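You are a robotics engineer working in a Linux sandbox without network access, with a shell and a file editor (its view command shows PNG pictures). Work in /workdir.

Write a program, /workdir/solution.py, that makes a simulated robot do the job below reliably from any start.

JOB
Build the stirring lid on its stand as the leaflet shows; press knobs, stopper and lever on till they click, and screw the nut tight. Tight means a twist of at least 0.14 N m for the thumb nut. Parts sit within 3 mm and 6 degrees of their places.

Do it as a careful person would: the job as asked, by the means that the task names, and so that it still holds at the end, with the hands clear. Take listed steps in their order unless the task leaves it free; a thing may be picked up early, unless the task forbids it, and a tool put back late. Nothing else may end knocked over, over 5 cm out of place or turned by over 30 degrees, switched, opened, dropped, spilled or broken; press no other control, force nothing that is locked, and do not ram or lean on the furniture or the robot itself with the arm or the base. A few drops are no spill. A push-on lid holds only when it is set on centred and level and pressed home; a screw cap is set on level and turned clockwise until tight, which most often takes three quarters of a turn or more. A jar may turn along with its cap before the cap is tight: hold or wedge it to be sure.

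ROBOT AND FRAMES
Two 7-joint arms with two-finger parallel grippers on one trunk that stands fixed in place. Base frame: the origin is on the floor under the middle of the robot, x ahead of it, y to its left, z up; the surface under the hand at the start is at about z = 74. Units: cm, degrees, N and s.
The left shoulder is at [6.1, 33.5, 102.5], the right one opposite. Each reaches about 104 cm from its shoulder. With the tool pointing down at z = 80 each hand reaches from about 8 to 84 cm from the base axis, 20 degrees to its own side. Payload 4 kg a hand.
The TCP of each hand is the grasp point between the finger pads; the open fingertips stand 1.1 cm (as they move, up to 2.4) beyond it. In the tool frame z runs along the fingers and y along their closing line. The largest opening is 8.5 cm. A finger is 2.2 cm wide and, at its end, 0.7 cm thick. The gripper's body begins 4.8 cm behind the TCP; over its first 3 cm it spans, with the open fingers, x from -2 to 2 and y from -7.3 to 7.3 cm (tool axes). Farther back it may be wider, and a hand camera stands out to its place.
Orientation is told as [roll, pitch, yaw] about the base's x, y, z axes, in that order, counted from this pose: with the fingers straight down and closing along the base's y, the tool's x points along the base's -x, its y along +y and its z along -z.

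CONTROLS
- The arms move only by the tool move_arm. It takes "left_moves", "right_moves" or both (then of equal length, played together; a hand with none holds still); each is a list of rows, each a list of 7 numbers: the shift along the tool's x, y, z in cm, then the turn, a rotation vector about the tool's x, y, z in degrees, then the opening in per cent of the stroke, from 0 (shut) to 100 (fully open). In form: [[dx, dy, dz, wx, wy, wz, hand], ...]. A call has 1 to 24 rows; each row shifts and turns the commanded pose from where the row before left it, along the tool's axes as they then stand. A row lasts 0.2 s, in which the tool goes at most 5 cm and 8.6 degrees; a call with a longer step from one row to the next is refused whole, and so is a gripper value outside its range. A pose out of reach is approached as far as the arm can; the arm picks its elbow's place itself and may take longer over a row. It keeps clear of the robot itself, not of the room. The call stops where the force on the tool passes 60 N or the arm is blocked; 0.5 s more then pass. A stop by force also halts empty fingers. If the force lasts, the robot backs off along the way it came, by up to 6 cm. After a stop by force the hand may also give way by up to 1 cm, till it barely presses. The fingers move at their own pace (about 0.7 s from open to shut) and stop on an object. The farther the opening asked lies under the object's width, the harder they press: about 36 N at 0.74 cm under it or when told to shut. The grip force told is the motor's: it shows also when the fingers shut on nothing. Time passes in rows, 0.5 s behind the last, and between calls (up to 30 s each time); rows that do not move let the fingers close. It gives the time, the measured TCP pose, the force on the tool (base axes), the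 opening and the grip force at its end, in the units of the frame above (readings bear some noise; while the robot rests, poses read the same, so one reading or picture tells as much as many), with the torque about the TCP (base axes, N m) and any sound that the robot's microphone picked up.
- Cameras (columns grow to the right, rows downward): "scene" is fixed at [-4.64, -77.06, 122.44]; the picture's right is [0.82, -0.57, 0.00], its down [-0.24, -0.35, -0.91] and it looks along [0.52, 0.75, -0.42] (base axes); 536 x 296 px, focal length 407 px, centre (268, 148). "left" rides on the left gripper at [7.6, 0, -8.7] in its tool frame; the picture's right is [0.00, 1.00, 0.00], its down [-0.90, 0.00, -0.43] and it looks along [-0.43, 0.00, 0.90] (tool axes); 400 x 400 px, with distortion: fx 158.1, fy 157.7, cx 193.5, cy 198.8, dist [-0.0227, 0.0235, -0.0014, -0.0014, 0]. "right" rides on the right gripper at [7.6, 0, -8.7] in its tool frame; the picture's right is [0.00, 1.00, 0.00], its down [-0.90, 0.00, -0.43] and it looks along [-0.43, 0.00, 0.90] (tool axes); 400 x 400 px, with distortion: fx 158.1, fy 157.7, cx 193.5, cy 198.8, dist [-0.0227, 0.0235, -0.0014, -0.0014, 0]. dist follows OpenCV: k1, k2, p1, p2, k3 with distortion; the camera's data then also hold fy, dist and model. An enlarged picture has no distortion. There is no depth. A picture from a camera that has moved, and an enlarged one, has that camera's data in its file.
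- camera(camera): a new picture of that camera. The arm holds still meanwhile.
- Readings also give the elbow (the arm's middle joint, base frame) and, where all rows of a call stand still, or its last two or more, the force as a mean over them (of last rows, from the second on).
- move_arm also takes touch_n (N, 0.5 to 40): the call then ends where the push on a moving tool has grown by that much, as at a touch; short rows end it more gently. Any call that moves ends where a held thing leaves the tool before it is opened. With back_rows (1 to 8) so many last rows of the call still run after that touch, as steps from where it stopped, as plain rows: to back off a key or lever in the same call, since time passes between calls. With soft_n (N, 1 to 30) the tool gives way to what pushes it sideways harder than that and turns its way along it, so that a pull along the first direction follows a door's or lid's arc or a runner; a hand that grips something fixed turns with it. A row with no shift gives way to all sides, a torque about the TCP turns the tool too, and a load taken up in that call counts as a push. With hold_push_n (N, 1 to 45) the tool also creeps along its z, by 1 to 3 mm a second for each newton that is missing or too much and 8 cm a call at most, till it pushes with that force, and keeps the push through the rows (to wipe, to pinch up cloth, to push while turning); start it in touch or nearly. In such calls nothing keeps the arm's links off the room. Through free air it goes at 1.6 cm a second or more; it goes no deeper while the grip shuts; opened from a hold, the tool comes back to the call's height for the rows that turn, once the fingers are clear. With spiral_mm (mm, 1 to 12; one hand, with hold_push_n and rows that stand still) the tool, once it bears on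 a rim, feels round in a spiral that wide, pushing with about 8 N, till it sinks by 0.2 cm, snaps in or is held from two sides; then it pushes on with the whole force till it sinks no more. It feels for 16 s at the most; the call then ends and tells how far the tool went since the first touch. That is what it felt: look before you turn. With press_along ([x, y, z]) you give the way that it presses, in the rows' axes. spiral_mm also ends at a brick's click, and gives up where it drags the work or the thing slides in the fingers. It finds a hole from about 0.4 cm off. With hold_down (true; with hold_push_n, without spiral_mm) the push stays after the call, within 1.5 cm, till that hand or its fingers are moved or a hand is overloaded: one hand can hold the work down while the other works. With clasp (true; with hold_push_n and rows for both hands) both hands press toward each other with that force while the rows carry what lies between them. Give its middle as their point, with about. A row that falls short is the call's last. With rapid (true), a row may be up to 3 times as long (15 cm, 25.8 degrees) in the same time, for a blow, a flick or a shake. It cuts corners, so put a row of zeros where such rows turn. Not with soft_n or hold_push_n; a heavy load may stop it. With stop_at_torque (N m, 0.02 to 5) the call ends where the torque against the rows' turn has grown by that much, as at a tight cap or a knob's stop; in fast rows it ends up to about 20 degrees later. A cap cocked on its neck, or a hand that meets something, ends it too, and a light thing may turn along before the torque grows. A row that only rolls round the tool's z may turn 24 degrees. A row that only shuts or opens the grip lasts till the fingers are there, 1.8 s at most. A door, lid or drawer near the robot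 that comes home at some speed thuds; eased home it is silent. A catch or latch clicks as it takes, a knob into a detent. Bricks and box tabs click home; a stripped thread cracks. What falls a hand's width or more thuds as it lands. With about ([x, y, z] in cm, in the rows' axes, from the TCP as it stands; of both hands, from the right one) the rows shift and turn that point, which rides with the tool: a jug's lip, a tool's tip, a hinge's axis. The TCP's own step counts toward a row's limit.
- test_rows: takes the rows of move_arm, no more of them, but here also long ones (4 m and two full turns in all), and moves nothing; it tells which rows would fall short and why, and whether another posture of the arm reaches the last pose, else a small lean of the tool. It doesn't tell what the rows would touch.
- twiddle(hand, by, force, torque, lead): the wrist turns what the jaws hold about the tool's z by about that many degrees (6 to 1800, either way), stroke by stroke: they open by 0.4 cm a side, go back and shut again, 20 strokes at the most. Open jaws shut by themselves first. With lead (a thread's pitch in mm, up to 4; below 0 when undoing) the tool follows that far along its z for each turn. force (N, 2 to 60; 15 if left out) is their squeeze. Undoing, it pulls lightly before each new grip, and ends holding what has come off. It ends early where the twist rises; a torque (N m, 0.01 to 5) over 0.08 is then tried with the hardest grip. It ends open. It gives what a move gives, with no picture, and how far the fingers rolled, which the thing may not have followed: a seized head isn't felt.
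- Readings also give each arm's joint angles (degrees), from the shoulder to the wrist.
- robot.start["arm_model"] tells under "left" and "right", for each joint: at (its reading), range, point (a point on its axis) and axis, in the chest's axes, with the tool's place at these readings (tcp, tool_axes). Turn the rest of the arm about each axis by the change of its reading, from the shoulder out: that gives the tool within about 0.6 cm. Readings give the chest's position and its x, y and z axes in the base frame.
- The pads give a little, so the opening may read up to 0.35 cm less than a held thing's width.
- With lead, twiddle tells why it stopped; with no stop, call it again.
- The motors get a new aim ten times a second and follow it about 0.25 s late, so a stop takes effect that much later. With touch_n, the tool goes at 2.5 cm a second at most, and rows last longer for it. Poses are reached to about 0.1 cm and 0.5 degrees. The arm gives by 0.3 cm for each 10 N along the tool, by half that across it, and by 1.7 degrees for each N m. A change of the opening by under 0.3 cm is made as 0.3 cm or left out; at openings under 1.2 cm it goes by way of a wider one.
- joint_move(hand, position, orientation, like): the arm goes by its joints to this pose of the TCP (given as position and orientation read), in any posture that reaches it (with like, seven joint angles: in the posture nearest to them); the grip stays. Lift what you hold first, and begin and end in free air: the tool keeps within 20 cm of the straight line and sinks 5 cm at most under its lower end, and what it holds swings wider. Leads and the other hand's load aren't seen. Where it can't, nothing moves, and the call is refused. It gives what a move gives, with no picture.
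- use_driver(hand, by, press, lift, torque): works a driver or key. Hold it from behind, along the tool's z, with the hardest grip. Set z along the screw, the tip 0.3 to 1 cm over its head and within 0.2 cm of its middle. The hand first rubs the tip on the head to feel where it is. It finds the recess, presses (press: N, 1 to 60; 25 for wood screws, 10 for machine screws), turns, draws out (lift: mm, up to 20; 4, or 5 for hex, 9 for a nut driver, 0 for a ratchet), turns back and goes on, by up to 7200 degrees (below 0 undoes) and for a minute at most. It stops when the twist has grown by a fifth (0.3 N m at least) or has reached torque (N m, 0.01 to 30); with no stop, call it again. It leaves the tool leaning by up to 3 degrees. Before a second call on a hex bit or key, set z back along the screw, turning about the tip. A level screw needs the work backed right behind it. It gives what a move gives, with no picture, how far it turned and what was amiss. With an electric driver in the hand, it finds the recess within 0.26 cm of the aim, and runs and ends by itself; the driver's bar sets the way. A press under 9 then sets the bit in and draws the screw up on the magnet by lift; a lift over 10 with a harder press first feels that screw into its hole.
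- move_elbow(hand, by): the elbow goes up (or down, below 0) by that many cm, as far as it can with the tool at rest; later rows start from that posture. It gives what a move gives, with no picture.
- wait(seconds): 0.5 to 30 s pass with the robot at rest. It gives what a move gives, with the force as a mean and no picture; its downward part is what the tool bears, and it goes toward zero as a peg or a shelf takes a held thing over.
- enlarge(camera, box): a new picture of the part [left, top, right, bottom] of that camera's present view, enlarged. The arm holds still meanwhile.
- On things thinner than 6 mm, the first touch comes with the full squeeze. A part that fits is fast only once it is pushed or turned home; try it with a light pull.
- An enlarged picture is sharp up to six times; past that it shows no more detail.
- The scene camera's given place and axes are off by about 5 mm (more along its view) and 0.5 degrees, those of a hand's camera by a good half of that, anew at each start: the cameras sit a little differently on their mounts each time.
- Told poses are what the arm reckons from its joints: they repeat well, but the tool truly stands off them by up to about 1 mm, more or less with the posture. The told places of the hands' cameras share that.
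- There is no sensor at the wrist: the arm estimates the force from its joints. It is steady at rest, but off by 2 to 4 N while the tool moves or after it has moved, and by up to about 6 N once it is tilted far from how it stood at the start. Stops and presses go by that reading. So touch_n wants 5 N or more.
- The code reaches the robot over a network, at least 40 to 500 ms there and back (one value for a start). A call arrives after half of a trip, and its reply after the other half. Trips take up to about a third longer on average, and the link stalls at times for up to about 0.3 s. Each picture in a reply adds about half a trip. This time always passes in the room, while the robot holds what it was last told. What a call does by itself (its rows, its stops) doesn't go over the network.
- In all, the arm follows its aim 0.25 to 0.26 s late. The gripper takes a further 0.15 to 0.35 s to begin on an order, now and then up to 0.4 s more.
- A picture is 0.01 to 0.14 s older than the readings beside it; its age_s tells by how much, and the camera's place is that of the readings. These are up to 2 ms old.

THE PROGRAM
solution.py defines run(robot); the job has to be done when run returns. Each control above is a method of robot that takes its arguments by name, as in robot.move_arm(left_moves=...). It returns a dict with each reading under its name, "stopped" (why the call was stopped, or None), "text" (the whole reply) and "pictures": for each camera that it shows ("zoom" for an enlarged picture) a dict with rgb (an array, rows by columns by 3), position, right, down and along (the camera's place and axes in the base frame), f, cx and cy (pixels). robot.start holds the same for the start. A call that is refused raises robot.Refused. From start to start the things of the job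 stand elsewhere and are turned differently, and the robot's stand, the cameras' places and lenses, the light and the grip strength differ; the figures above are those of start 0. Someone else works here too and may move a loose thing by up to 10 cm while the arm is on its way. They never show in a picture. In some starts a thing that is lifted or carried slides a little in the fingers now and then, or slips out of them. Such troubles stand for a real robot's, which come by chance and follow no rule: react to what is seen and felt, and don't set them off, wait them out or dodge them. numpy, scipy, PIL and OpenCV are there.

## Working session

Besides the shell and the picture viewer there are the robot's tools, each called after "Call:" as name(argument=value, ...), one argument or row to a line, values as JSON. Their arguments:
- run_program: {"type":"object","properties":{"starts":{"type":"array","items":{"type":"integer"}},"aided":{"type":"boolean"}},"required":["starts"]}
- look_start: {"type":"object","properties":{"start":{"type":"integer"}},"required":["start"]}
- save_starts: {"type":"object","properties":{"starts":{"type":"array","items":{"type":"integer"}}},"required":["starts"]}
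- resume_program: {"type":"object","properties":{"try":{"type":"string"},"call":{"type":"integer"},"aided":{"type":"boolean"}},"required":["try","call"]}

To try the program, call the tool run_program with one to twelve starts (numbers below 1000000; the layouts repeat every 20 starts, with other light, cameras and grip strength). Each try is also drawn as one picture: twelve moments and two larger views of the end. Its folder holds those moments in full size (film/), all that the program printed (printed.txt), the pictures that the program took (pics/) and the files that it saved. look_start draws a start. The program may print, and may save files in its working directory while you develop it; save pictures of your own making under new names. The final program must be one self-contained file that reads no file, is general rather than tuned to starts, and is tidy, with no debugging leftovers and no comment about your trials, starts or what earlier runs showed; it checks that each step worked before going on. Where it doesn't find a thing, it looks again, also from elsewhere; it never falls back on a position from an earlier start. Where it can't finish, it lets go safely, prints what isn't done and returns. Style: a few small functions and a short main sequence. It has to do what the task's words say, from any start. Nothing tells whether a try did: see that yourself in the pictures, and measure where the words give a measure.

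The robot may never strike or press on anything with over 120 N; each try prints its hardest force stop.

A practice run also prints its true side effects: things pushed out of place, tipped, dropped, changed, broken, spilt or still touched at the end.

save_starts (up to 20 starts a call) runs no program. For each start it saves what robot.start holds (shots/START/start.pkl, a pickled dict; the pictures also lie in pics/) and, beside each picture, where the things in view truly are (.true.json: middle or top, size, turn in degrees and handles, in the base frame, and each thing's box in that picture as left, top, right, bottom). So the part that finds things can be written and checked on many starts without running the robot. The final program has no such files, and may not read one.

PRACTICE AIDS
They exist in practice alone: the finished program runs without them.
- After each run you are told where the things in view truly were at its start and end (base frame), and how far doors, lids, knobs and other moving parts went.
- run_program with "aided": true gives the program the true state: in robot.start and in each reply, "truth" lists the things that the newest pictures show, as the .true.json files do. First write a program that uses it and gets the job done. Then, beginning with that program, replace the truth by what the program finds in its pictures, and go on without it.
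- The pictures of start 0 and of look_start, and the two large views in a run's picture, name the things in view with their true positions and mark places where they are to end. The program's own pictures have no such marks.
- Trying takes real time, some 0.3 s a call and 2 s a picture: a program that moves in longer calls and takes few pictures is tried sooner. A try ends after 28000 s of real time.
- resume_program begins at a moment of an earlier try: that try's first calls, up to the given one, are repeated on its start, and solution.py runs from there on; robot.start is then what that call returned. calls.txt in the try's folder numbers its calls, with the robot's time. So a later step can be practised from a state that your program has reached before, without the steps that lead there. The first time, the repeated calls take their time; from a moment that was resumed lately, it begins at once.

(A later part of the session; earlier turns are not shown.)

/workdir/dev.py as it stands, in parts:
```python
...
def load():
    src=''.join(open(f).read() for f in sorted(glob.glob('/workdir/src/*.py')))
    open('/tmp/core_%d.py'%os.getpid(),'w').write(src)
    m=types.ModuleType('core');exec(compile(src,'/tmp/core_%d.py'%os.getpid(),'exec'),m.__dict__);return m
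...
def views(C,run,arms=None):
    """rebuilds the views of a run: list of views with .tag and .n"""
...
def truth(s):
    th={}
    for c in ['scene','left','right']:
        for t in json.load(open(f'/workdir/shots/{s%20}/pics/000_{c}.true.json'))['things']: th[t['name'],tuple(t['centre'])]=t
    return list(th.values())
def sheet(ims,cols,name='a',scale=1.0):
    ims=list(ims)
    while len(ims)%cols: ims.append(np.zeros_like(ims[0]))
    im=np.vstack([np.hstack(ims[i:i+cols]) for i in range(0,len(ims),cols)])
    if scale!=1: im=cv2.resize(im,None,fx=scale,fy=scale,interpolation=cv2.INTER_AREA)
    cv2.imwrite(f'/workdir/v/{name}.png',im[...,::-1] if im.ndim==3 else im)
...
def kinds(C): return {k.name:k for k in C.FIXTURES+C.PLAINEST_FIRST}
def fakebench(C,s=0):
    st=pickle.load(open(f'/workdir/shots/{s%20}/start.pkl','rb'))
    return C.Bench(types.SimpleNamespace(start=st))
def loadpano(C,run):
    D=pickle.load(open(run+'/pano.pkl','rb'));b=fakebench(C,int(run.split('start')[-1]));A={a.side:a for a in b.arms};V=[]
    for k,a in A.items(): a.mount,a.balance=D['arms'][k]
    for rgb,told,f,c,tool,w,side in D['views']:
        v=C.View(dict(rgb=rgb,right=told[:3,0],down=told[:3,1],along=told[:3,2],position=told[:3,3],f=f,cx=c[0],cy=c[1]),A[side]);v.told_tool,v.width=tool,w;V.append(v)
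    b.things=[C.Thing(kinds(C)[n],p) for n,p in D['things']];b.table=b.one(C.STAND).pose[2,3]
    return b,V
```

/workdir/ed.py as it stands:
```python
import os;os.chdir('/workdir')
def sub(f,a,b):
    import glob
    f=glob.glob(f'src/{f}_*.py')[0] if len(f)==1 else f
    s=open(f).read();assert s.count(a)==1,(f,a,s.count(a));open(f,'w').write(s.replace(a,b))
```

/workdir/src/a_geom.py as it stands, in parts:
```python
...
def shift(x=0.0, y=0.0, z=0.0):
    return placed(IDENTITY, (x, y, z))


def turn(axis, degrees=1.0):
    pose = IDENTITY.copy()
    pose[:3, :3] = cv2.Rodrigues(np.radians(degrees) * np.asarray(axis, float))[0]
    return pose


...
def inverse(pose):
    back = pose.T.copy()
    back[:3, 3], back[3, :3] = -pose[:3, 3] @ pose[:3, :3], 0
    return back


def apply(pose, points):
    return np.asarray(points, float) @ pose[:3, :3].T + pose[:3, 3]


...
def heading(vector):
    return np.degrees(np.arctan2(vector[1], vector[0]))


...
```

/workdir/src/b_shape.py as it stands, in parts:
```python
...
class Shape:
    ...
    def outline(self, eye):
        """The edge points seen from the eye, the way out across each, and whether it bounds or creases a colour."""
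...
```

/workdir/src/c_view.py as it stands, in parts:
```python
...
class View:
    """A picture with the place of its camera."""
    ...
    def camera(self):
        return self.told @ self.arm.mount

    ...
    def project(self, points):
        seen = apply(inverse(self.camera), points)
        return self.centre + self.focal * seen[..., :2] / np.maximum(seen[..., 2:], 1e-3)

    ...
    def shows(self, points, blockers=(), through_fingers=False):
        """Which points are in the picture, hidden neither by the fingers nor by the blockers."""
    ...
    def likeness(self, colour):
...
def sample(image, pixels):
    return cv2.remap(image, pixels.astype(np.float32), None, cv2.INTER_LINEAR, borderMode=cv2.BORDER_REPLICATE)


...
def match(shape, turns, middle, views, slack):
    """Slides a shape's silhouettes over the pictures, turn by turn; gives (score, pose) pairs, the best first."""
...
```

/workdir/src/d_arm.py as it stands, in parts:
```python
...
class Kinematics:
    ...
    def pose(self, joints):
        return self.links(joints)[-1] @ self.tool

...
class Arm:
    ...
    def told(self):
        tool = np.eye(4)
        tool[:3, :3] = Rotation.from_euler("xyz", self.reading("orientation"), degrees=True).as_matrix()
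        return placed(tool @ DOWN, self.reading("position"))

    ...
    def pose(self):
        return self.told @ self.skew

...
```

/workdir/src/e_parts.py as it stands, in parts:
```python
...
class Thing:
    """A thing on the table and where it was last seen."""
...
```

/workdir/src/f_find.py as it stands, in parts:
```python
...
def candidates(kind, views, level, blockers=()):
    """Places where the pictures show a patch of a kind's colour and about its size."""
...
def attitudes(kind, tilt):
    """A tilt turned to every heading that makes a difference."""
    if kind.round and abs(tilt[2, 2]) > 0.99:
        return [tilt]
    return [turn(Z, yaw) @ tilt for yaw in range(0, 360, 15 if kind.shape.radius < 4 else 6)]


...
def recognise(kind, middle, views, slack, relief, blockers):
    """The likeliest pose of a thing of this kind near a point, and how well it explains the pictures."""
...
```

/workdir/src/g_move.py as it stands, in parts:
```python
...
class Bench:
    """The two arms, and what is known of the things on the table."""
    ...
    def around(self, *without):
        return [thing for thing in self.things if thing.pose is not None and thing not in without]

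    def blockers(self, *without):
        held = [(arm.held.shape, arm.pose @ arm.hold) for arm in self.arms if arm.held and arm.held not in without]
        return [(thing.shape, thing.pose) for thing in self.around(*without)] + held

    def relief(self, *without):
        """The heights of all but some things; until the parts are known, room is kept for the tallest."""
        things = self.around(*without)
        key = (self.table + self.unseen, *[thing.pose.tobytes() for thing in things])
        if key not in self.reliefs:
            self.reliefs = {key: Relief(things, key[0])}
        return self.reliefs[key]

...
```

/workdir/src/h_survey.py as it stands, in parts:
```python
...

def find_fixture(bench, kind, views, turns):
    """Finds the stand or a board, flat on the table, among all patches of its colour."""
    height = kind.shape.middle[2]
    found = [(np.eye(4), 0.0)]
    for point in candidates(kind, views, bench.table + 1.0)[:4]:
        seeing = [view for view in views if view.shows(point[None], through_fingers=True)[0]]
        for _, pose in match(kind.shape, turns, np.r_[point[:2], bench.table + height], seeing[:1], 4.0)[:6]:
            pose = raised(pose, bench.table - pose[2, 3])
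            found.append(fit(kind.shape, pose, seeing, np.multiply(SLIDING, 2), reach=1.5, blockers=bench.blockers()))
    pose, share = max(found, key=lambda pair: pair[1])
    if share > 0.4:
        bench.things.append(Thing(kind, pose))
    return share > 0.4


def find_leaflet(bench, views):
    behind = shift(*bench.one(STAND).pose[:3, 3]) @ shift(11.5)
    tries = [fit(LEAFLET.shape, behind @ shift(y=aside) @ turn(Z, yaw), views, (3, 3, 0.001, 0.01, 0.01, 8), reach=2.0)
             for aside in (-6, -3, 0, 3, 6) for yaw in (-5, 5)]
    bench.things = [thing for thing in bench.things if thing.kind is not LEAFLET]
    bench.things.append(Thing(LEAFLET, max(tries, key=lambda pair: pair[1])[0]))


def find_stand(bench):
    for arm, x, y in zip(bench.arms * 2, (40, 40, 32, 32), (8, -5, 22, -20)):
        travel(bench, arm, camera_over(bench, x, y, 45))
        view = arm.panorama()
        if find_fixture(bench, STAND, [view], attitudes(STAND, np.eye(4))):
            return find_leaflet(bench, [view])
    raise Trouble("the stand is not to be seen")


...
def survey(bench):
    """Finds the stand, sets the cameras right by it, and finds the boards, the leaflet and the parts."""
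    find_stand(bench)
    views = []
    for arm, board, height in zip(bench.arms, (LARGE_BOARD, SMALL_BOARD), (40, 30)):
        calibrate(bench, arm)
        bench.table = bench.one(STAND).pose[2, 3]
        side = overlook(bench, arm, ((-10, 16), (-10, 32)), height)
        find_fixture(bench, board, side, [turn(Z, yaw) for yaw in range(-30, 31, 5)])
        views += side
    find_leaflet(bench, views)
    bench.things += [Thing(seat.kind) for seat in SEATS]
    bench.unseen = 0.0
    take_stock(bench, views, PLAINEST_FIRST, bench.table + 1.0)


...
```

```bash
cd /workdir && cat > ev.py <<'E'
"""ev.py run [seat [maxlines]] : troubles per seat, or the notes of one seat"""
import sys,re,glob,collections
for run in sorted(glob.glob('/workdir/runs/'+sys.argv[1]+'*')):
    cur=-1;out=[];T=collections.OrderedDict();n='0'
    for l in open(run+'/calls.log'):
        l=l.rstrip();w=l.split()
        if l.startswith('====='): cur=int(w[1])
        if w[0].isdigit(): n=w[0]
        if len(sys.argv)>2:
            if cur==int(sys.argv[2]) and not w[0].isdigit(): out.append(n+' '+l.strip()[:170])
        elif 'TROUBLE' in l: T.setdefault((cur,' '.join(w[2:])[:70]),[]).append(n)
    print(run[14:],'last seat',cur,l[:20],*['\n   %d %s @%s'%(*k,','.join(v[:4])) for k,v in T.items()])
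    print(*out[:int(sys.argv[3]) if len(sys.argv)>3 else 40],sep='\n',end='\n' if out else '')
E
python3 ev.py 019; python3 ev.py 019_start2 0 8;  python3 ev.py 019_start2 -1 40
```

```text
019_start1 last seat 0 cpu 293 
   0 the paddle is not to be seen @248,408,819,979
019_start11 last seat 15 cpu 239 
   1 the fingers met something beside the lid @152,165 
   9 the lever does not click @650 
   15 the robot refused a move: it found no way there; nothing moved @916
019_start14 last seat 5 cpu 173 
   2 the robot refused a move: it found no way there; nothing moved @183 
   5 the robot refused a move: it found no way there; nothing moved @416,433,450,467
019_start2 last seat 0 cpu 260 
   0 the paddle is not to be seen @337,477,727,867
019_start3 last seat 2 cpu 81 
   2 the knob does not click @228,263,305,349
019_start7 last seat 3 cpu 257 
   1 the fingers met something beside the lid @511,536
019_start2 last seat 0 cpu 260
82 ===== 0 paddle
101 recognise paddle 0.00 [ 54.38 -12.66  80.13] t0.0 y138.0 ERR [ -1.22 -47.76  -1.77] true t0 y-89
101 recognise paddle 0.09 [45.21 35.72 82.87] t4.4 y32.9 ERR [-10.39   0.62   0.97] true t0 y-89
101 recognise paddle 0.00 [48.21 10.21 81.8 ] t0.0 y168.0 ERR [ -7.39 -24.89  -0.1 ] true t0 y-89
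101 recognise paddle 0.00 [33.02  2.15 85.86] t0.0 y90.0 ERR [-22.58 -32.95   3.96] true t0 y-89
101 recognise paddle 0.00 [31.74 -8.05 83.36] t0.0 y90.0 ERR [-23.86 -43.15   1.46] true t0 y-89
101 recognise paddle 0.00 [ 29.95 -19.59  79.58] t0.0 y90.0 ERR [-25.65 -54.69  -2.32] true t0 y-89
117 recognise paddle 0.00 [ 54.18 -11.92  80.6 ] t0.0 y24.0 ERR [ -1.42 -47.02  -1.3 ] true t0 y-89
019_start2 last seat 0 cpu 260
82 recognise lid 0.77 [43.44 40.12 76.59] t0.4 y-88.5 ERR [-0.06  0.02 -0.01] true t0 y-89
82 recognise link frame 0.58 [55.31 45.87 76.31] t0.5 y91.6 ERR [ 0.01 -0.03  0.01] true t0 y-89
82 recognise lever 0.84 [ 57.32 -11.02  76.68] t0.0 y-89.9 ERR [-0.08 -0.02 -0.02] true t0 y-90
82 recognise drive bar 0.81 [57.28 -0.02 75.68] t0.0 y90.0 ERR [-0.12 -0.02 -0.02] true t0 y-90
82 recognise knob 0.72 [41.32 -2.97 76.15] t0.0 y-5.4 ERR [-0.08 -0.07 -0.05] true t0 y-90
82 recognise knob 0.75 [46.69  6.63 74.9 ] t0.0 y-1.9 ERR [-0.01  0.13 -0.1 ] true t180 y-27
82 recognise knob 0.92 [ 41.64 -11.46  75.97] t90.0 y25.1 ERR [-0.06 -0.06  0.07] true t90 y-3
82 recognise knob 0.77 [46.72  6.49 75.13] t8.8 y-13.4 ERR [ 0.02 -0.01  0.13] true t180 y-27
82 recognise knob 0.88 [ 35.21 -14.32  74.28] t49.7 y99.8 ERR [-0.29 -0.22 -0.42] true t87 y-139
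82 recognise seal 0.88 [46.8   2.25 75.58] t0.0 y-0.3 ERR [-0.1  -0.05 -0.02] true t0 y-90
82 recognise washer 1.00 [52.26  2.24 76.18] t0.0 y1.5 ERR [-0.14 -0.06  0.08] true t0 y-90
82 recognise shutter 0.71 [52.29 -2.93 76.43] t0.0 y90.3 ERR [-0.11 -0.03  0.03] true t0 y-90
82 recognise thumb nut 0.97 [ 46.8  -13.35  76.02] t0.0 y2.0 ERR [-0.1  -0.05  0.02] true t0 y-90
82 recognise stopper 0.80 [ 53.77 -12.67  75.83] t90.0 y110.4 ERR [-0.03  0.03  0.03] true t90 y-46
82 recognise long spring 0.71 [44.94 -5.26 76.  ] t0.0 y4.7 ERR [-0.06 -0.06 -0.1 ] true t0 y76
82 recognise short spring 0.86 [ 49.94 -10.75  75.73] t0.0 y4.0 ERR [-0.06 -0.05 -0.07] true t0 y-61
82 STATE 0 call 82 cpu 37
```

```bash
cd /workdir && cat > pano.py <<'E'
"""helpers: rebuild the bench and the panoramas of a run"""
import dev,numpy as np,pickle,cv2,types,glob
def bench(C,run,state=0):
    run=glob.glob('/workdir/runs/'+run)[0];D=pickle.load(open(f'{run}/state_{state}.pkl','rb'));K=dev.kinds(C)
    st=pickle.load(open('/workdir/shots/0/start.pkl','rb'));st={**st,**D['readings'],**D['model']}
    b=C.Bench(types.SimpleNamespace(start=st));b.table=D['table'];b.unseen=0.
    for a,d in zip(b.arms,D['arms']): vars(a).update(d)
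    for n,d in D['things']: t=C.Thing(K[n]);vars(t).update(d);b.things.append(t)
    V,arms=dev.views(C,run)
    for a in b.arms: vars(arms[a.side]).update(mount=a.mount,skew=a.skew,balance=a.balance)
    return b,V
def panos(C,V,lo=0,hi=1e9):
    out=[];V=[v for v in V if lo<=v.n<=hi];i=0
    while i+6<=len(V):
        G=V[i:i+6]
        if G[-1].n-G[0].n==5 and all(np.allclose(g.told_tool,G[0].told_tool,atol=.06) for g in G) and all(abs(g.focal/G[0].focal-1)<.01 for g in G):
            whole,focal,centre=np.zeros((800,1160,3),np.uint8),495.,np.array([580.,600.])
            for g in G:
                z=focal/g.focal;cv2.warpAffine(g.rgb,np.column_stack([z*np.eye(2),centre-z*g.centre]),whole.shape[1::-1],whole,borderMode=cv2.BORDER_TRANSPARENT)
            g.arm.told,g.arm.width=g.told_tool,g.width
            v=C.View(dict(rgb=whole,right=g.told[:3,0],down=g.told[:3,1],along=g.told[:3,2],position=g.told[:3,3],f=focal,cx=centre[0],cy=centre[1]),g.arm);v.n=g.n;v.truth=g.truth;out.append(v);i+=6
        else: i+=1
    return out
def draw(C,v,things):
    im=v.rgb.copy()
    for t in things:
        if t.pose is None: continue
        i=t.shape.outline(C.apply(C.inverse(t.pose),v.camera[:3,3]))[0]
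        for p in v.project(C.apply(t.pose,t.shape.points[i])):
            if abs(p).max()<1e4: cv2.circle(im,(int(p[0]*8),int(p[1]*8)),8,(255,0,255),-1,cv2.LINE_AA,3)
    return im
E
python3 - <<'E'
import dev,pano,numpy as np
C=dev.load();ims=[]
for r in('019_start1','019_start2'):
    b,V=pano.bench(C,r);print([t.kind.name for t in b.around()][:5]);P=pano.panos(C,V,0,90);print(len(P))
    ims+=[pano.draw(C,v,b.around()) for v in P[1:3]]
dev.sheet(ims,2,scale=.7)
E
```

```text
['stand', 'board of small parts', 'leaflet', 'lid', 'knob']
0
['stand', 'board of large parts', 'board of small parts', 'leaflet', 'lid']
0Traceback (most recent call last):
  File "<stdin>", line 6, in <module>
  File "/workdir/dev.py", line 57, in sheet
    im=np.vstack([np.hstack(ims[i:i+cols]) for i in range(0,len(ims),cols)])
    return _nx.concatenate(arrs, 0, dtype=dtype, casting=casting)
           ~~~~~~~~~~~~~~~^^^^^^^^^^^^^^^^^^^^^^^^^^^^^^^^^^^^^^^
ValueError: need at least one array to concatenate
```

View /workdir/v/a.png

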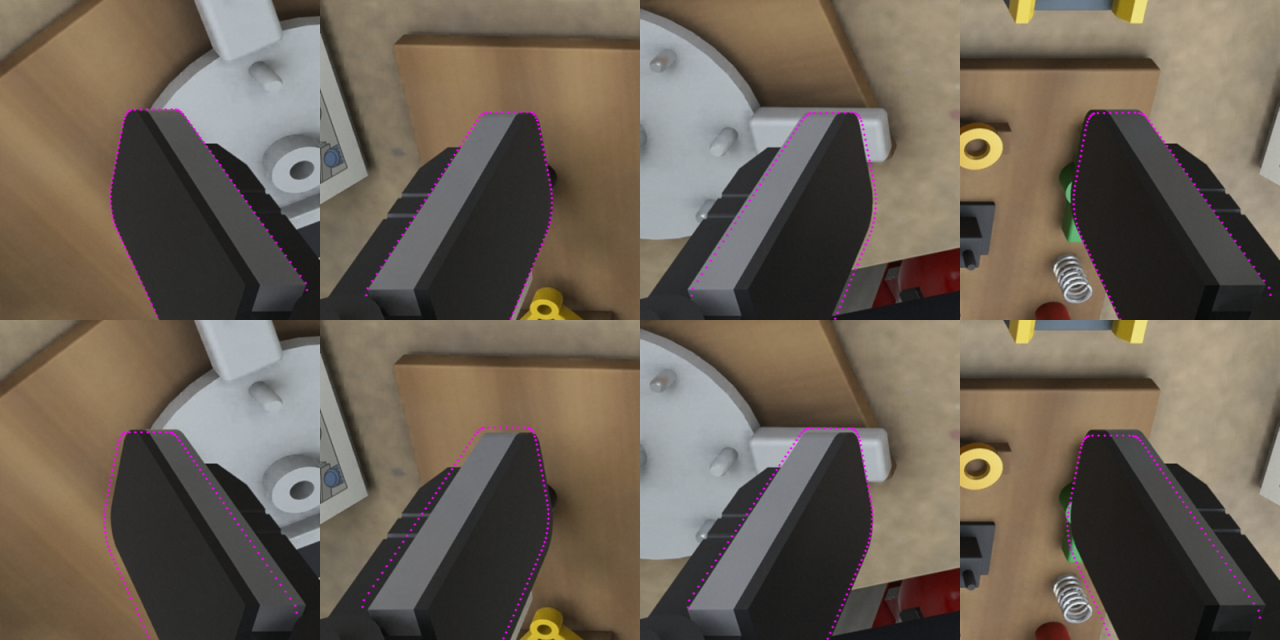

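```bash
cd /workdir && python3 - <<'E'
import pickle,glob,os
for r in glob.glob('runs/019*'):
    M=pickle.load(open(r+'/meta.pkl','rb'));F=sorted(int(os.path.basename(f).split('_')[0]) for f in glob.glob(r+'/pics/*_zoom.json'));print(r,len(M),len(F),F[:3],F[-1],[m['n'] for m in M[:3]],M[-1]['n'])
E
ls runs/019_start1/pics | head -8; du -sh runs; df -h /workdir | tail -1; sed -n 1,14p runs/019_start1/calls.txt | cut -c1-100
```

```text
runs/019_start2 688 688 [5, 6, 7] 1059 [4, 5, 6] 1007
runs/019_start1 777 777 [3, 4, 5] 1196 [3, 4, 5] 1139
runs/019_start14 144 144 [3, 4, 5] 527 [3, 4, 5] 478
runs/019_start7 362 362 [5, 6, 7] 760 [4, 5, 6] 707
runs/019_start11 334 334 [3, 4, 5] 1135 [3, 4, 5] 1070
runs/019_start3 124 124 [3, 4, 5] 425 [3, 4, 5] 381
000_left.json
000_left.png
000_right.json
000_right.png
000_scene.json
000_scene.png
003_zoom.json
003_zoom.png
1.1G	runs
/dev/vda        252G  2.5G   79G   4% /
1 2.5 s move_arm
2 4.0 s move_arm
3 4.1 s enlarge
4 4.3 s enlarge
5 4.5 s enlarge
6 4.7 s enlarge
7 4.8 s enlarge
8 5.0 s enlarge
9 10.3 s move_arm
10 10.4 s enlarge
11 12.7 s move_arm
12 12.8 s enlarge
13 16.3 s joint_move
14 17.3 s move_arm
```

```bash
cd /workdir && sed -i 's/ and all(abs(g.focal\/G\[0\].focal-1)<.01 for g in G)//' pano.py && python3 - <<'E'
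import dev,pano,numpy as np
C=dev.load();ims=[]
for r in('019_start1','019_start2'):
    b,V=pano.bench(C,r);P=pano.panos(C,V,0,90);print(len(P))
    ims+=[pano.draw(C,v,b.around()) for v in P[1:3]]
dev.sheet(ims,2,scale=.7)
E
```

```text
4
5
```

View /workdir/v/a.png

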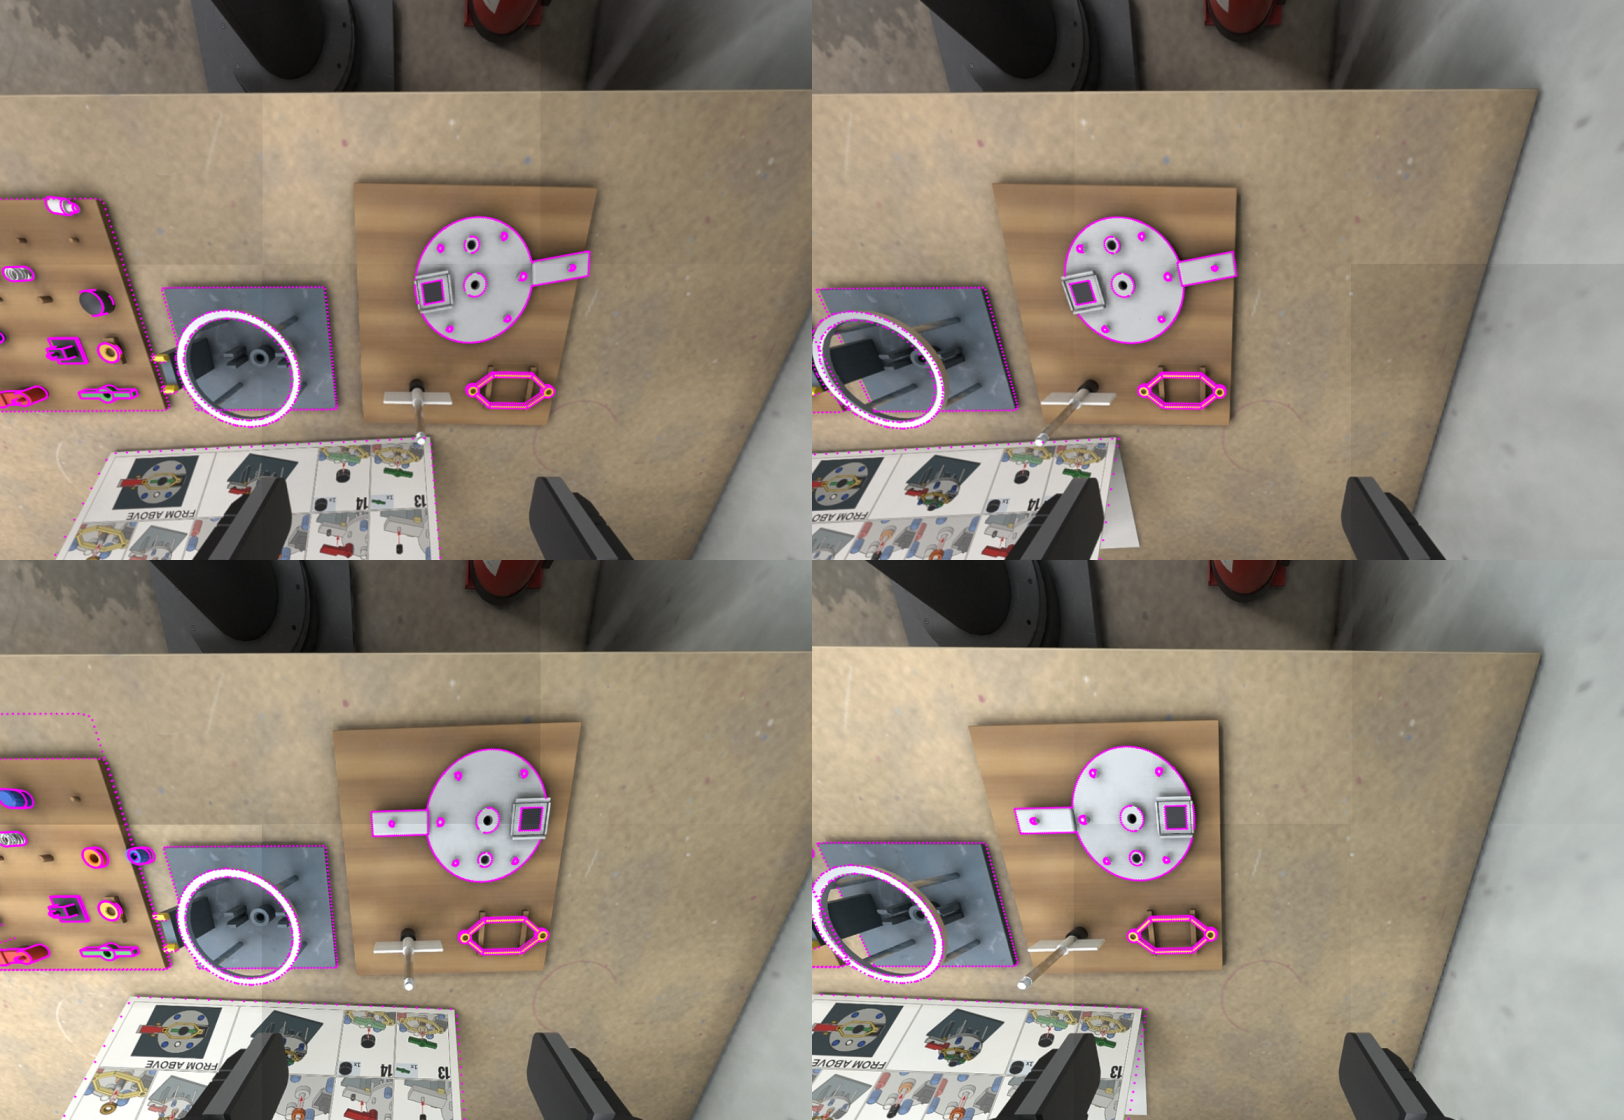

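```bash
cd /workdir && cat > mkpanos.py <<'E'
"""collects benches + survey panoramas of runs into /workdir/pan/<run>.pkl"""
import dev,pano,numpy as np,pickle,sys,os,glob
C=dev.load();os.makedirs('pan',exist_ok=True)
for r in sorted(sum([glob.glob('runs/'+a) for a in sys.argv[1:]],[])):
    r=r[5:]
    if r[:3]=='013': b,P=dev.loadpano(C,'runs/'+r);b.table=b.one(C.STAND).pose[2,3]=74.
    else:
        b,V=pano.bench(C,r);n=pickle.load(open(f'runs/{r}/state_0.pkl','rb'))['n'];P=pano.panos(C,V,0,n)[-4:]
    pickle.dump(dict(views=[(v.rgb,v.told,v.focal,v.centre,v.told_tool,v.width,v.arm.side) for v in P],arms={a.side:(a.mount,a.skew,a.balance) for a in b.arms},stand=b.one(C.STAND).pose,leaflet=b.one(C.LEAFLET).pose if b.all(C.LEAFLET) else None),open(f'pan/{r}.pkl','wb'));print(r,len(P),end='; ')
E
cat >> pano.py <<'E'
def loadpan(C,f):
    D=pickle.load(open(f,'rb'));s=int(f[:-4].split('start')[-1]);b=dev.fakebench(C,s);A={a.side:a for a in b.arms};V=[]
    for k,a in A.items(): a.mount,a.skew,a.balance=D['arms'][k]
    for rgb,told,fo,c,tool,w,side in D['views']:
        v=C.View(dict(rgb=rgb,right=told[:3,0],down=told[:3,1],along=told[:3,2],position=told[:3,3],f=fo,cx=c[0],cy=c[1]),A[side]);v.told_tool,v.width=tool,w;V.append(v)
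    b.things=[C.Thing(C.STAND,D['stand'])]+[C.Thing(C.LEAFLET,D['leaflet'])]*(D['leaflet'] is not None);b.table=D['stand'][2,3]
    return b,V,s
E
python3 mkpanos.py '013_*' '019_*'; python3 - <<'E'
import dev,pano,numpy as np,glob,cv2
C=dev.load();np.set_printoptions(precision=2,suppress=True)
for f in sorted(glob.glob('pan/*.pkl')):
    b,V,s=pano.loadpan(C,f);p=[t for t in dev.truth(s) if 'paddle' in t['name']][0];S=b.one(C.STAND).pose[:3,3]
    B=C.shift(*p['centre'][:2],74)@C.turn(C.Z,p['yaw']+90)@C.shift(-7.7,4.97);out=[]
    for v,pts in((V[1],C.apply(B,[(x,10.8,1.2) for x in range(-11,12)]+[(-12,y,1.2) for y in range(-10,11)])),(V[1],C.apply(B,[(x,13,0) for x in range(-11,12)]+[(-15,y,0) for y in range(-10,11)])),
                 (V[2],S+[(-15.5,y,1.2) for y in range(-34,-15)]),(V[2],S+[(-19,y,0) for y in range(-34,-15)])):
        L=np.log(v.smooth*v.arm.balance+6);w=L[...,0]-L[...,2];l=L.mean(2)
        q=v.project(np.array(pts))[None];out+=[np.median(C.sample(w.astype('f4'),q)),np.median(w),np.median(C.sample(l.astype('f4'),q))-np.median(l)]
    print(f[4:-4].ljust(12),*np.reshape(out,(4,3)),B[:2,3]-S[:2])
E
```

```text
013_start0 4; 013_start12 4; 013_start15 4; 013_start2 4; 013_start9 4; 019_start1 4; 019_start11 4; 019_start14 4; 019_start2 4; 019_start3 4; 019_start7 4; 013_start0   [ 0.54  0.31 -0.12] [0.32 0.31 0.01] [ 0.34  0.32 -0.27] [0.3  0.32 0.11] [-3.64 27.95]
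013_start12  [ 0.53  0.31 -0.1 ] [ 0.34  0.31 -0.04] [ 0.35  0.32 -0.24] [0.31 0.32 0.03] [-4.68 24.03]
013_start15  [ 0.57  0.33 -0.14] [0.35 0.33 0.01] [ 0.37  0.34 -0.21] [0.33 0.34 0.13] [-4.77 28.53]
013_start2   [ 0.54  0.33 -0.1 ] [0.34 0.33 0.08] [ 0.35  0.32 -0.3 ] [0.31 0.32 0.07] [-5.03 20.98]
013_start9   [ 0.56  0.32 -0.16] [ 0.34  0.32 -0.07] [ 0.35  0.32 -0.36] [0.32 0.32 0.1 ] [-3.58 27.18]
019_start1   [ 0.53  0.27 -0.12] [0.33 0.27 0.  ] [ 0.34  0.32 -0.25] [0.3  0.32 0.1 ] [-3.65 22.15]
019_start11  [ 0.55  0.28 -0.14] [0.33 0.28 0.01] [ 0.34  0.31 -0.18] [0.29 0.31 0.12] [-6.87 24.68]
019_start14  [ 0.55  0.28 -0.15] [ 0.34  0.28 -0.03] [ 0.32  0.31 -0.28] [0.3  0.31 0.04] [-5.54 26.13]
019_start2   [ 0.54  0.27 -0.1 ] [0.33 0.27 0.05] [ 0.34  0.31 -0.24] [0.3  0.31 0.07] [-5.02 20.99]
019_start3   [ 0.55  0.25 -0.12] [ 0.33  0.25 -0.  ] [ 0.33  0.31 -0.16] [0.29 0.31 0.13] [-5.56 25.21]
019_start7   [ 0.56  0.29 -0.13] [0.35 0.29 0.04] [ 0.33  0.31 -0.25] [0.3  0.31 0.11] [-5.69 25.4 ]
```

```bash
cd /workdir && python3 - <<'E'
import dev,pano,numpy as np,glob,cv2
C=dev.load();np.set_printoptions(precision=2,suppress=True)
for f in ['pan/019_start1.pkl','pan/019_start2.pkl']:
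    b,V,s=pano.loadpan(C,f);p=[t for t in dev.truth(s) if 'paddle' in t['name']][0];S=b.one(C.STAND).pose[:3,3]
    B=C.shift(*p['centre'][:2],74)@C.turn(C.Z,p['yaw']+90)@C.shift(-7.7,4.97);print(B[:3,3],C.candidates(C.LARGE_BOARD,V[:2],75))
    P,sh=C.fit(C.LARGE_BOARD.shape,B,V[:2],np.multiply(C.SLIDING,2),reach=1.5);print(P[:3,3],sh)
    print([(round(sc,2),P[:3,3],round(C.heading(P[:3,0]))) for sc,P in C.match(C.LARGE_BOARD.shape,[C.turn(C.Z,y) for y in range(-30,31,5)],B[:3,3]+[3,3,1.6],V[:1],8)[:3]])
    print(C.recognise(C.PADDLE,np.array(p['centre'])+[.5,.5,0],V[:2],1.5,b.relief(),b.blockers()))
dev.sheet([(255*v.likeness('wood')).astype('u1') for v in V[:2]]+[(255*v.likeness('white')).astype('u1') for v in V[:2]],2,scale=.5)
E
```

```text
[49.29 31.2  74.  ] [array([ 46.35, -16.47,  75.  ]), array([54.98, 32.62, 75.  ])]
[49.76 31.35 74.  ] 0.6546432418849534
[(0.4, array([48.86, 30.58, 77.68]), 0), (0.32, array([55.46, 29.67, 79.83]), -5), (0.31, array([56.83, 30.17, 80.53]), 5)]
(array([[ 0.02, -1.  ,  0.  , 56.88],
       [ 1.  ,  0.02,  0.  , 26.18],
       [-0.  ,  0.  ,  1.  , 75.15],
       [ 0.  ,  0.  ,  0.  ,  1.  ]]), np.float64(0.5490589065676398))
[47.81 39.93 74.  ] [array([46.26, -6.8 , 75.  ]), array([51.81, 39.19, 75.  ])]
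[48.19 39.88 74.  ] 0.6777365835239638
[(0.32, array([47.88, 39.75, 75.49]), 5), (0.32, array([56.5 , 39.9 , 78.04]), 0), (0.31, array([57.46, 38.79, 78.6 ]), -5)]
(array([[ 0.03,  1.  , -0.  , 55.58],
       [-1.  ,  0.03,  0.  , 35.06],
       [ 0.  ,  0.  ,  1.  , 75.23],
       [ 0.  ,  0.  ,  0.  ,  1.  ]]), np.float64(0.582807732564012))
```

View /workdir/v/a.png

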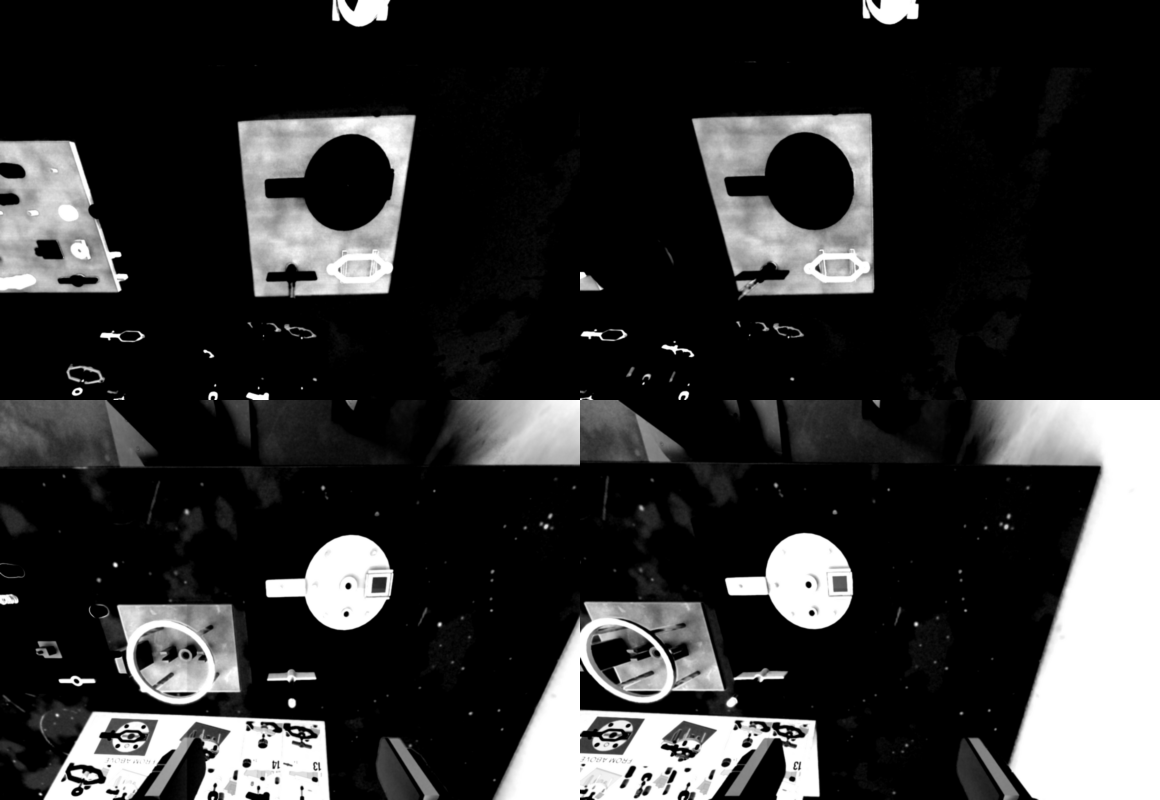

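```bash
cd /workdir && python3 - <<'E'
from ed import sub
s=open('src/h_survey.py').read()
a=s.index('def find_fixture');b=s.index('def find_leaflet')
s=s[:a]+'''def oblongs(view, colour, level, size):
    """Poses of the patches of a colour, at a height, that have about the size of an oblong."""
    grid = np.stack(np.meshgrid(np.arange(15, 80, 0.25), np.arange(-70, 70, 0.25), level, indexing="ij"), axis=-1)[:, :, 0]
    mask = (sample(view.likeness(colour), view.project(grid)) > 0.4) & view.shows(grid, through_fingers=True)
    mask = cv2.morphologyEx(mask.astype(np.uint8), cv2.MORPH_OPEN, np.ones((3, 3)))
    for gap in (1, 7):
        closed = cv2.morphologyEx(mask, cv2.MORPH_CLOSE, np.ones((gap, gap)))
        for contour in cv2.findContours(closed, cv2.RETR_EXTERNAL, cv2.CHAIN_APPROX_SIMPLE)[0]:
            middle, sides, yaw = cv2.minAreaRect(grid[contour[:, 0, 1], contour[:, 0, 0], :2].astype(np.float32))
            for quarter in range(4):
                if abs(np.roll(sides, quarter) - size).max() < 2.6:
                    yield shift(*middle) @ turn(Z, yaw + 90 * quarter)


def find_fixture(bench, kind, views, skew=180):
    """Finds the stand or a board by the slab that it has on the table, turned no more than so far."""
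    slab = kind.shape.pieces[0]
    low, high = slab.corners.min(axis=0), slab.corners.max(axis=0)
    found = [(IDENTITY, 0.0)]
    for view in views:
        for pose in oblongs(view, slab.colour, bench.table + high[2], (high - low)[:2]):
            pose = pose @ shift(*-(low + high)[:2] / 2, bench.table)
            if abs(heading(pose[:3, 0])) <= skew:
                found.append(fit(kind.shape, pose, views, np.multiply(SLIDING, 2), reach=1.5, blockers=bench.blockers()))
    pose, share = max(found, key=lambda pair: pair[1])
    if share > 0.45:
        bench.things.append(Thing(kind, pose))
    return share > 0.45


'''+s[b:]
s=s.replace("find_fixture(bench, STAND, [view], attitudes(STAND, np.eye(4)))","find_fixture(bench, STAND, [view])").replace("find_fixture(bench, board, side, [turn(Z, yaw) for yaw in range(-30, 31, 5)])","find_fixture(bench, board, side, 45)")
open('src/h_survey.py','w').write(s)
E
cat > t8.py <<'E'
import dev,pano,numpy as np,glob,cv2,time
C=dev.load();np.set_printoptions(precision=2,suppress=True)
f0=C.fit;sh=[]
def f(*a,**k): o=f0(*a,**k);sh.append(round(o[1],2));return o
C.fit=f
for fn in sorted(glob.glob('pan/*.pkl')):
    b,V,s=pano.loadpan(C,fn);S=b.one(C.STAND).pose;keep=b.things;out=[];t=time.time()
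    for K,W,sk in((C.STAND,V[:1],180),(C.STAND,V[2:3],180),(C.LARGE_BOARD,V[:2],45),(C.SMALL_BOARD,V[2:],45)):
        b.things=[] if K is C.STAND else list(keep);sh.clear()
        ok=C.find_fixture(b,K,W,sk);out.append('%s %.1f %s'%((b.things[-1].pose-S)[:2,3],C.heading(b.things[-1].pose[:3,0]),sorted(sh)[-1]) if ok else 'NONE %s'%sh)
    print(fn[4:-4].ljust(12),*out,'%.1fs'%(time.time()-t),sep=' | ')
E
python3 t8.py; grep -B4 -A1 REFUSED runs/019_start14/calls.log | cut -c1-170 | head -32
```

```text
013_start0   | [ 0.04 -0.01] -90.1 0.61 | [-0.03  0.05] -90.1 0.68 | [-3.21 27.87] 0.5 0.51 | [ -4.   -24.47] 0.0 0.93 | 1.9s
013_start12  | [ 0.11 -0.03] -90.2 0.67 | [0.04 0.1 ] -90.0 0.71 | [-4.34 24.11] 2.3 0.55 | [ -4.01 -24.48] 0.1 0.82 | 1.7s
013_start15  | [0.02 0.02] -90.0 0.67 | [-0.02  0.05] -89.8 0.8 | [-4.38 28.59] 9.2 0.58 | [ -4.07 -24.58] 0.2 0.85 | 1.6s
013_start2   | [-0.05  0.03] -90.3 0.68 | NONE [] | [-4.69 20.94] 1.4 0.66 | [ -4.05 -24.51] -0.0 0.93 | 1.5s
013_start9   | [-0.36  0.11] -90.6 0.54 | [0.03 0.09] -90.2 0.79 | [-3.28 27.29] -1.8 0.55 | [ -4.11 -24.48] 0.0 0.78 | 1.8s
019_start1   | [-0.05  0.14] -90.1 0.67 | [0.04 0.08] -90.0 0.71 | [-3.16 22.3 ] -1.1 0.64 | [ -4.03 -24.5 ] 0.0 0.82 | 2.1s
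019_start11  | [-0.03  0.03] -90.2 0.76 | NONE [] | [-6.47 24.72] 4.2 0.66 | [ -4.03 -24.5 ] 0.0 0.85 | 1.7s
019_start14  | [0.  0.1] -90.7 0.59 | NONE [] | [-5.01 26.33] 3.5 0.66 | [ -4.08 -24.49] -0.0 0.84 | 1.6s
019_start2   | [0.07 0.  ] -90.2 0.67 | NONE [] | [-4.67 20.94] 1.5 0.68 | [ -4.06 -24.49] 0.2 0.89 | 1.5s
019_start3   | [-0.16 -0.06] -90.5 0.65 | NONE [] | [-5.3  25.24] 2.7 0.55 | [ -4.04 -24.49] 0.0 0.88 | 1.4s
019_start7   | [-0.05 -0.11] -89.8 0.64 | [-0.01  0.13] -89.6 0.75 | [-5.34 25.38] -5.9 0.58 | [ -4.06 -24.49] 0.1 0.81 | 1.8s
179 travel joint_move hand=right -> [37.98,-46.02,112.08] [0.2,0.1,-60.0] [0.5,-0.2,-1.0] 8.52 
180 travel move_arm r=(2,[0.01,0.03,0.04,0.15,-0.03,0.08],100.0) -> [38.01,-46.02,112.05] [0.1,0.2,-60.0] [0.5,0.3,-1.1] 8.52 
181 travel joint_move hand=left -> [47.06,32.53,101.83] [9.7,26.4,-61.0] [2.3,2.6,1.9] 2.76 
182 travel joint_move hand=left -> [47.62,6.98,92.66] [13.6,47.6,-112.4] [1.8,2.7,0.4] 2.76 
183 travel joint_move hand=left REFUSED it found no way there; nothing moved
   TROUBLE travel the robot refused a move: it found no way there; nothing moved
--
412 travel joint_move hand=right -> [39.93,-39.76,94.74] [-8.4,-1.8,-21.0] [-0.2,1.5,0.8] 2.76 
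413 travel joint_move hand=right -> [38.0,-46.0,112.02] [0.0,-0.2,-60.0] [0.1,-0.7,-1.7] 2.76 
414 travel move_arm r=(2,[-0.0,0.0,-0.02,-0.05,0.27,0.08],31.8) -> [38.02,-46.01,112.07] [0.2,0.5,-60.0] [-0.6,-0.4,-0.9] 2.76 
415 travel joint_move hand=left -> [49.02,17.65,100.74] [16.9,41.2,-82.3] [0.8,3.5,1.7] 2.68 
416 travel joint_move hand=left REFUSED it found no way there; nothing moved
   TROUBLE travel the robot refused a move: it found no way there; nothing moved
--
429 travel joint_move hand=right -> [39.97,-39.76,94.73] [-8.2,-1.5,-21.1] [-0.4,1.8,-1.1] 2.76 
430 travel joint_move hand=right -> [37.93,-46.02,112.03] [0.2,-0.1,-60.0] [0.5,0.2,-1.3] 2.76 
431 travel move_arm r=(2,[-0.02,0.07,-0.01,0.15,0.17,0.08],31.8) -> [38.13,-45.96,112.02] [-0.1,0.4,-59.9] [0.1,-0.2,-0.6] 2.76 
432 travel joint_move hand=left -> [49.01,17.59,100.61] [16.0,40.8,-82.5] [0.8,3.5,0.1] 2.64 
433 travel joint_move hand=left REFUSED it found no way there; nothing moved
   TROUBLE travel the robot refused a move: it found no way there; nothing moved
--
446 travel joint_move hand=right -> [39.88,-39.79,94.8] [-8.8,-1.7,-21.0] [-0.5,2.6,-0.8] 2.76 
447 travel joint_move hand=right -> [38.03,-46.02,112.09] [-0.1,0.0,-60.0] [0.5,1.3,-0.7] 2.76 
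448 travel move_arm r=(2,[0.03,-0.02,0.05,-0.15,0.07,0.08],31.8) -> [37.94,-45.99,111.98] [-0.1,0.0,-60.0] [1.3,0.7,-0.2] 2.76 
449 travel joint_move hand=left -> [49.03,20.59,100.37] [20.0,43.5,-81.9] [0.7,3.2,1.1] 2.68 
450 travel joint_move hand=left REFUSED it found no way there; nothing moved
   TROUBLE travel the robot refused a move: it found no way there; nothing moved
--
463 travel joint_move hand=right -> [39.87,-39.65,94.82] [-8.3,-1.4,-20.8] [0.5,0.9,-1.1] 2.76 
464 travel joint_move hand=right -> [37.97,-46.0,112.09] [-0.1,0.0,-60.0] [0.1,-0.4,-0.4] 2.76 
465 travel move_arm r=(2,[-0.02,0.03,0.05,-0.15,0.07,0.08],31.8) -> [38.08,-45.98,112.0] [-0.1,0.0,-60.0] [-0.1,-0.8,0.2] 2.76 
466 travel joint_move hand=left -> [49.0,20.35,100.21] [19.2,43.1,-82.6] [1.1,3.7,1.0] 2.64 
```

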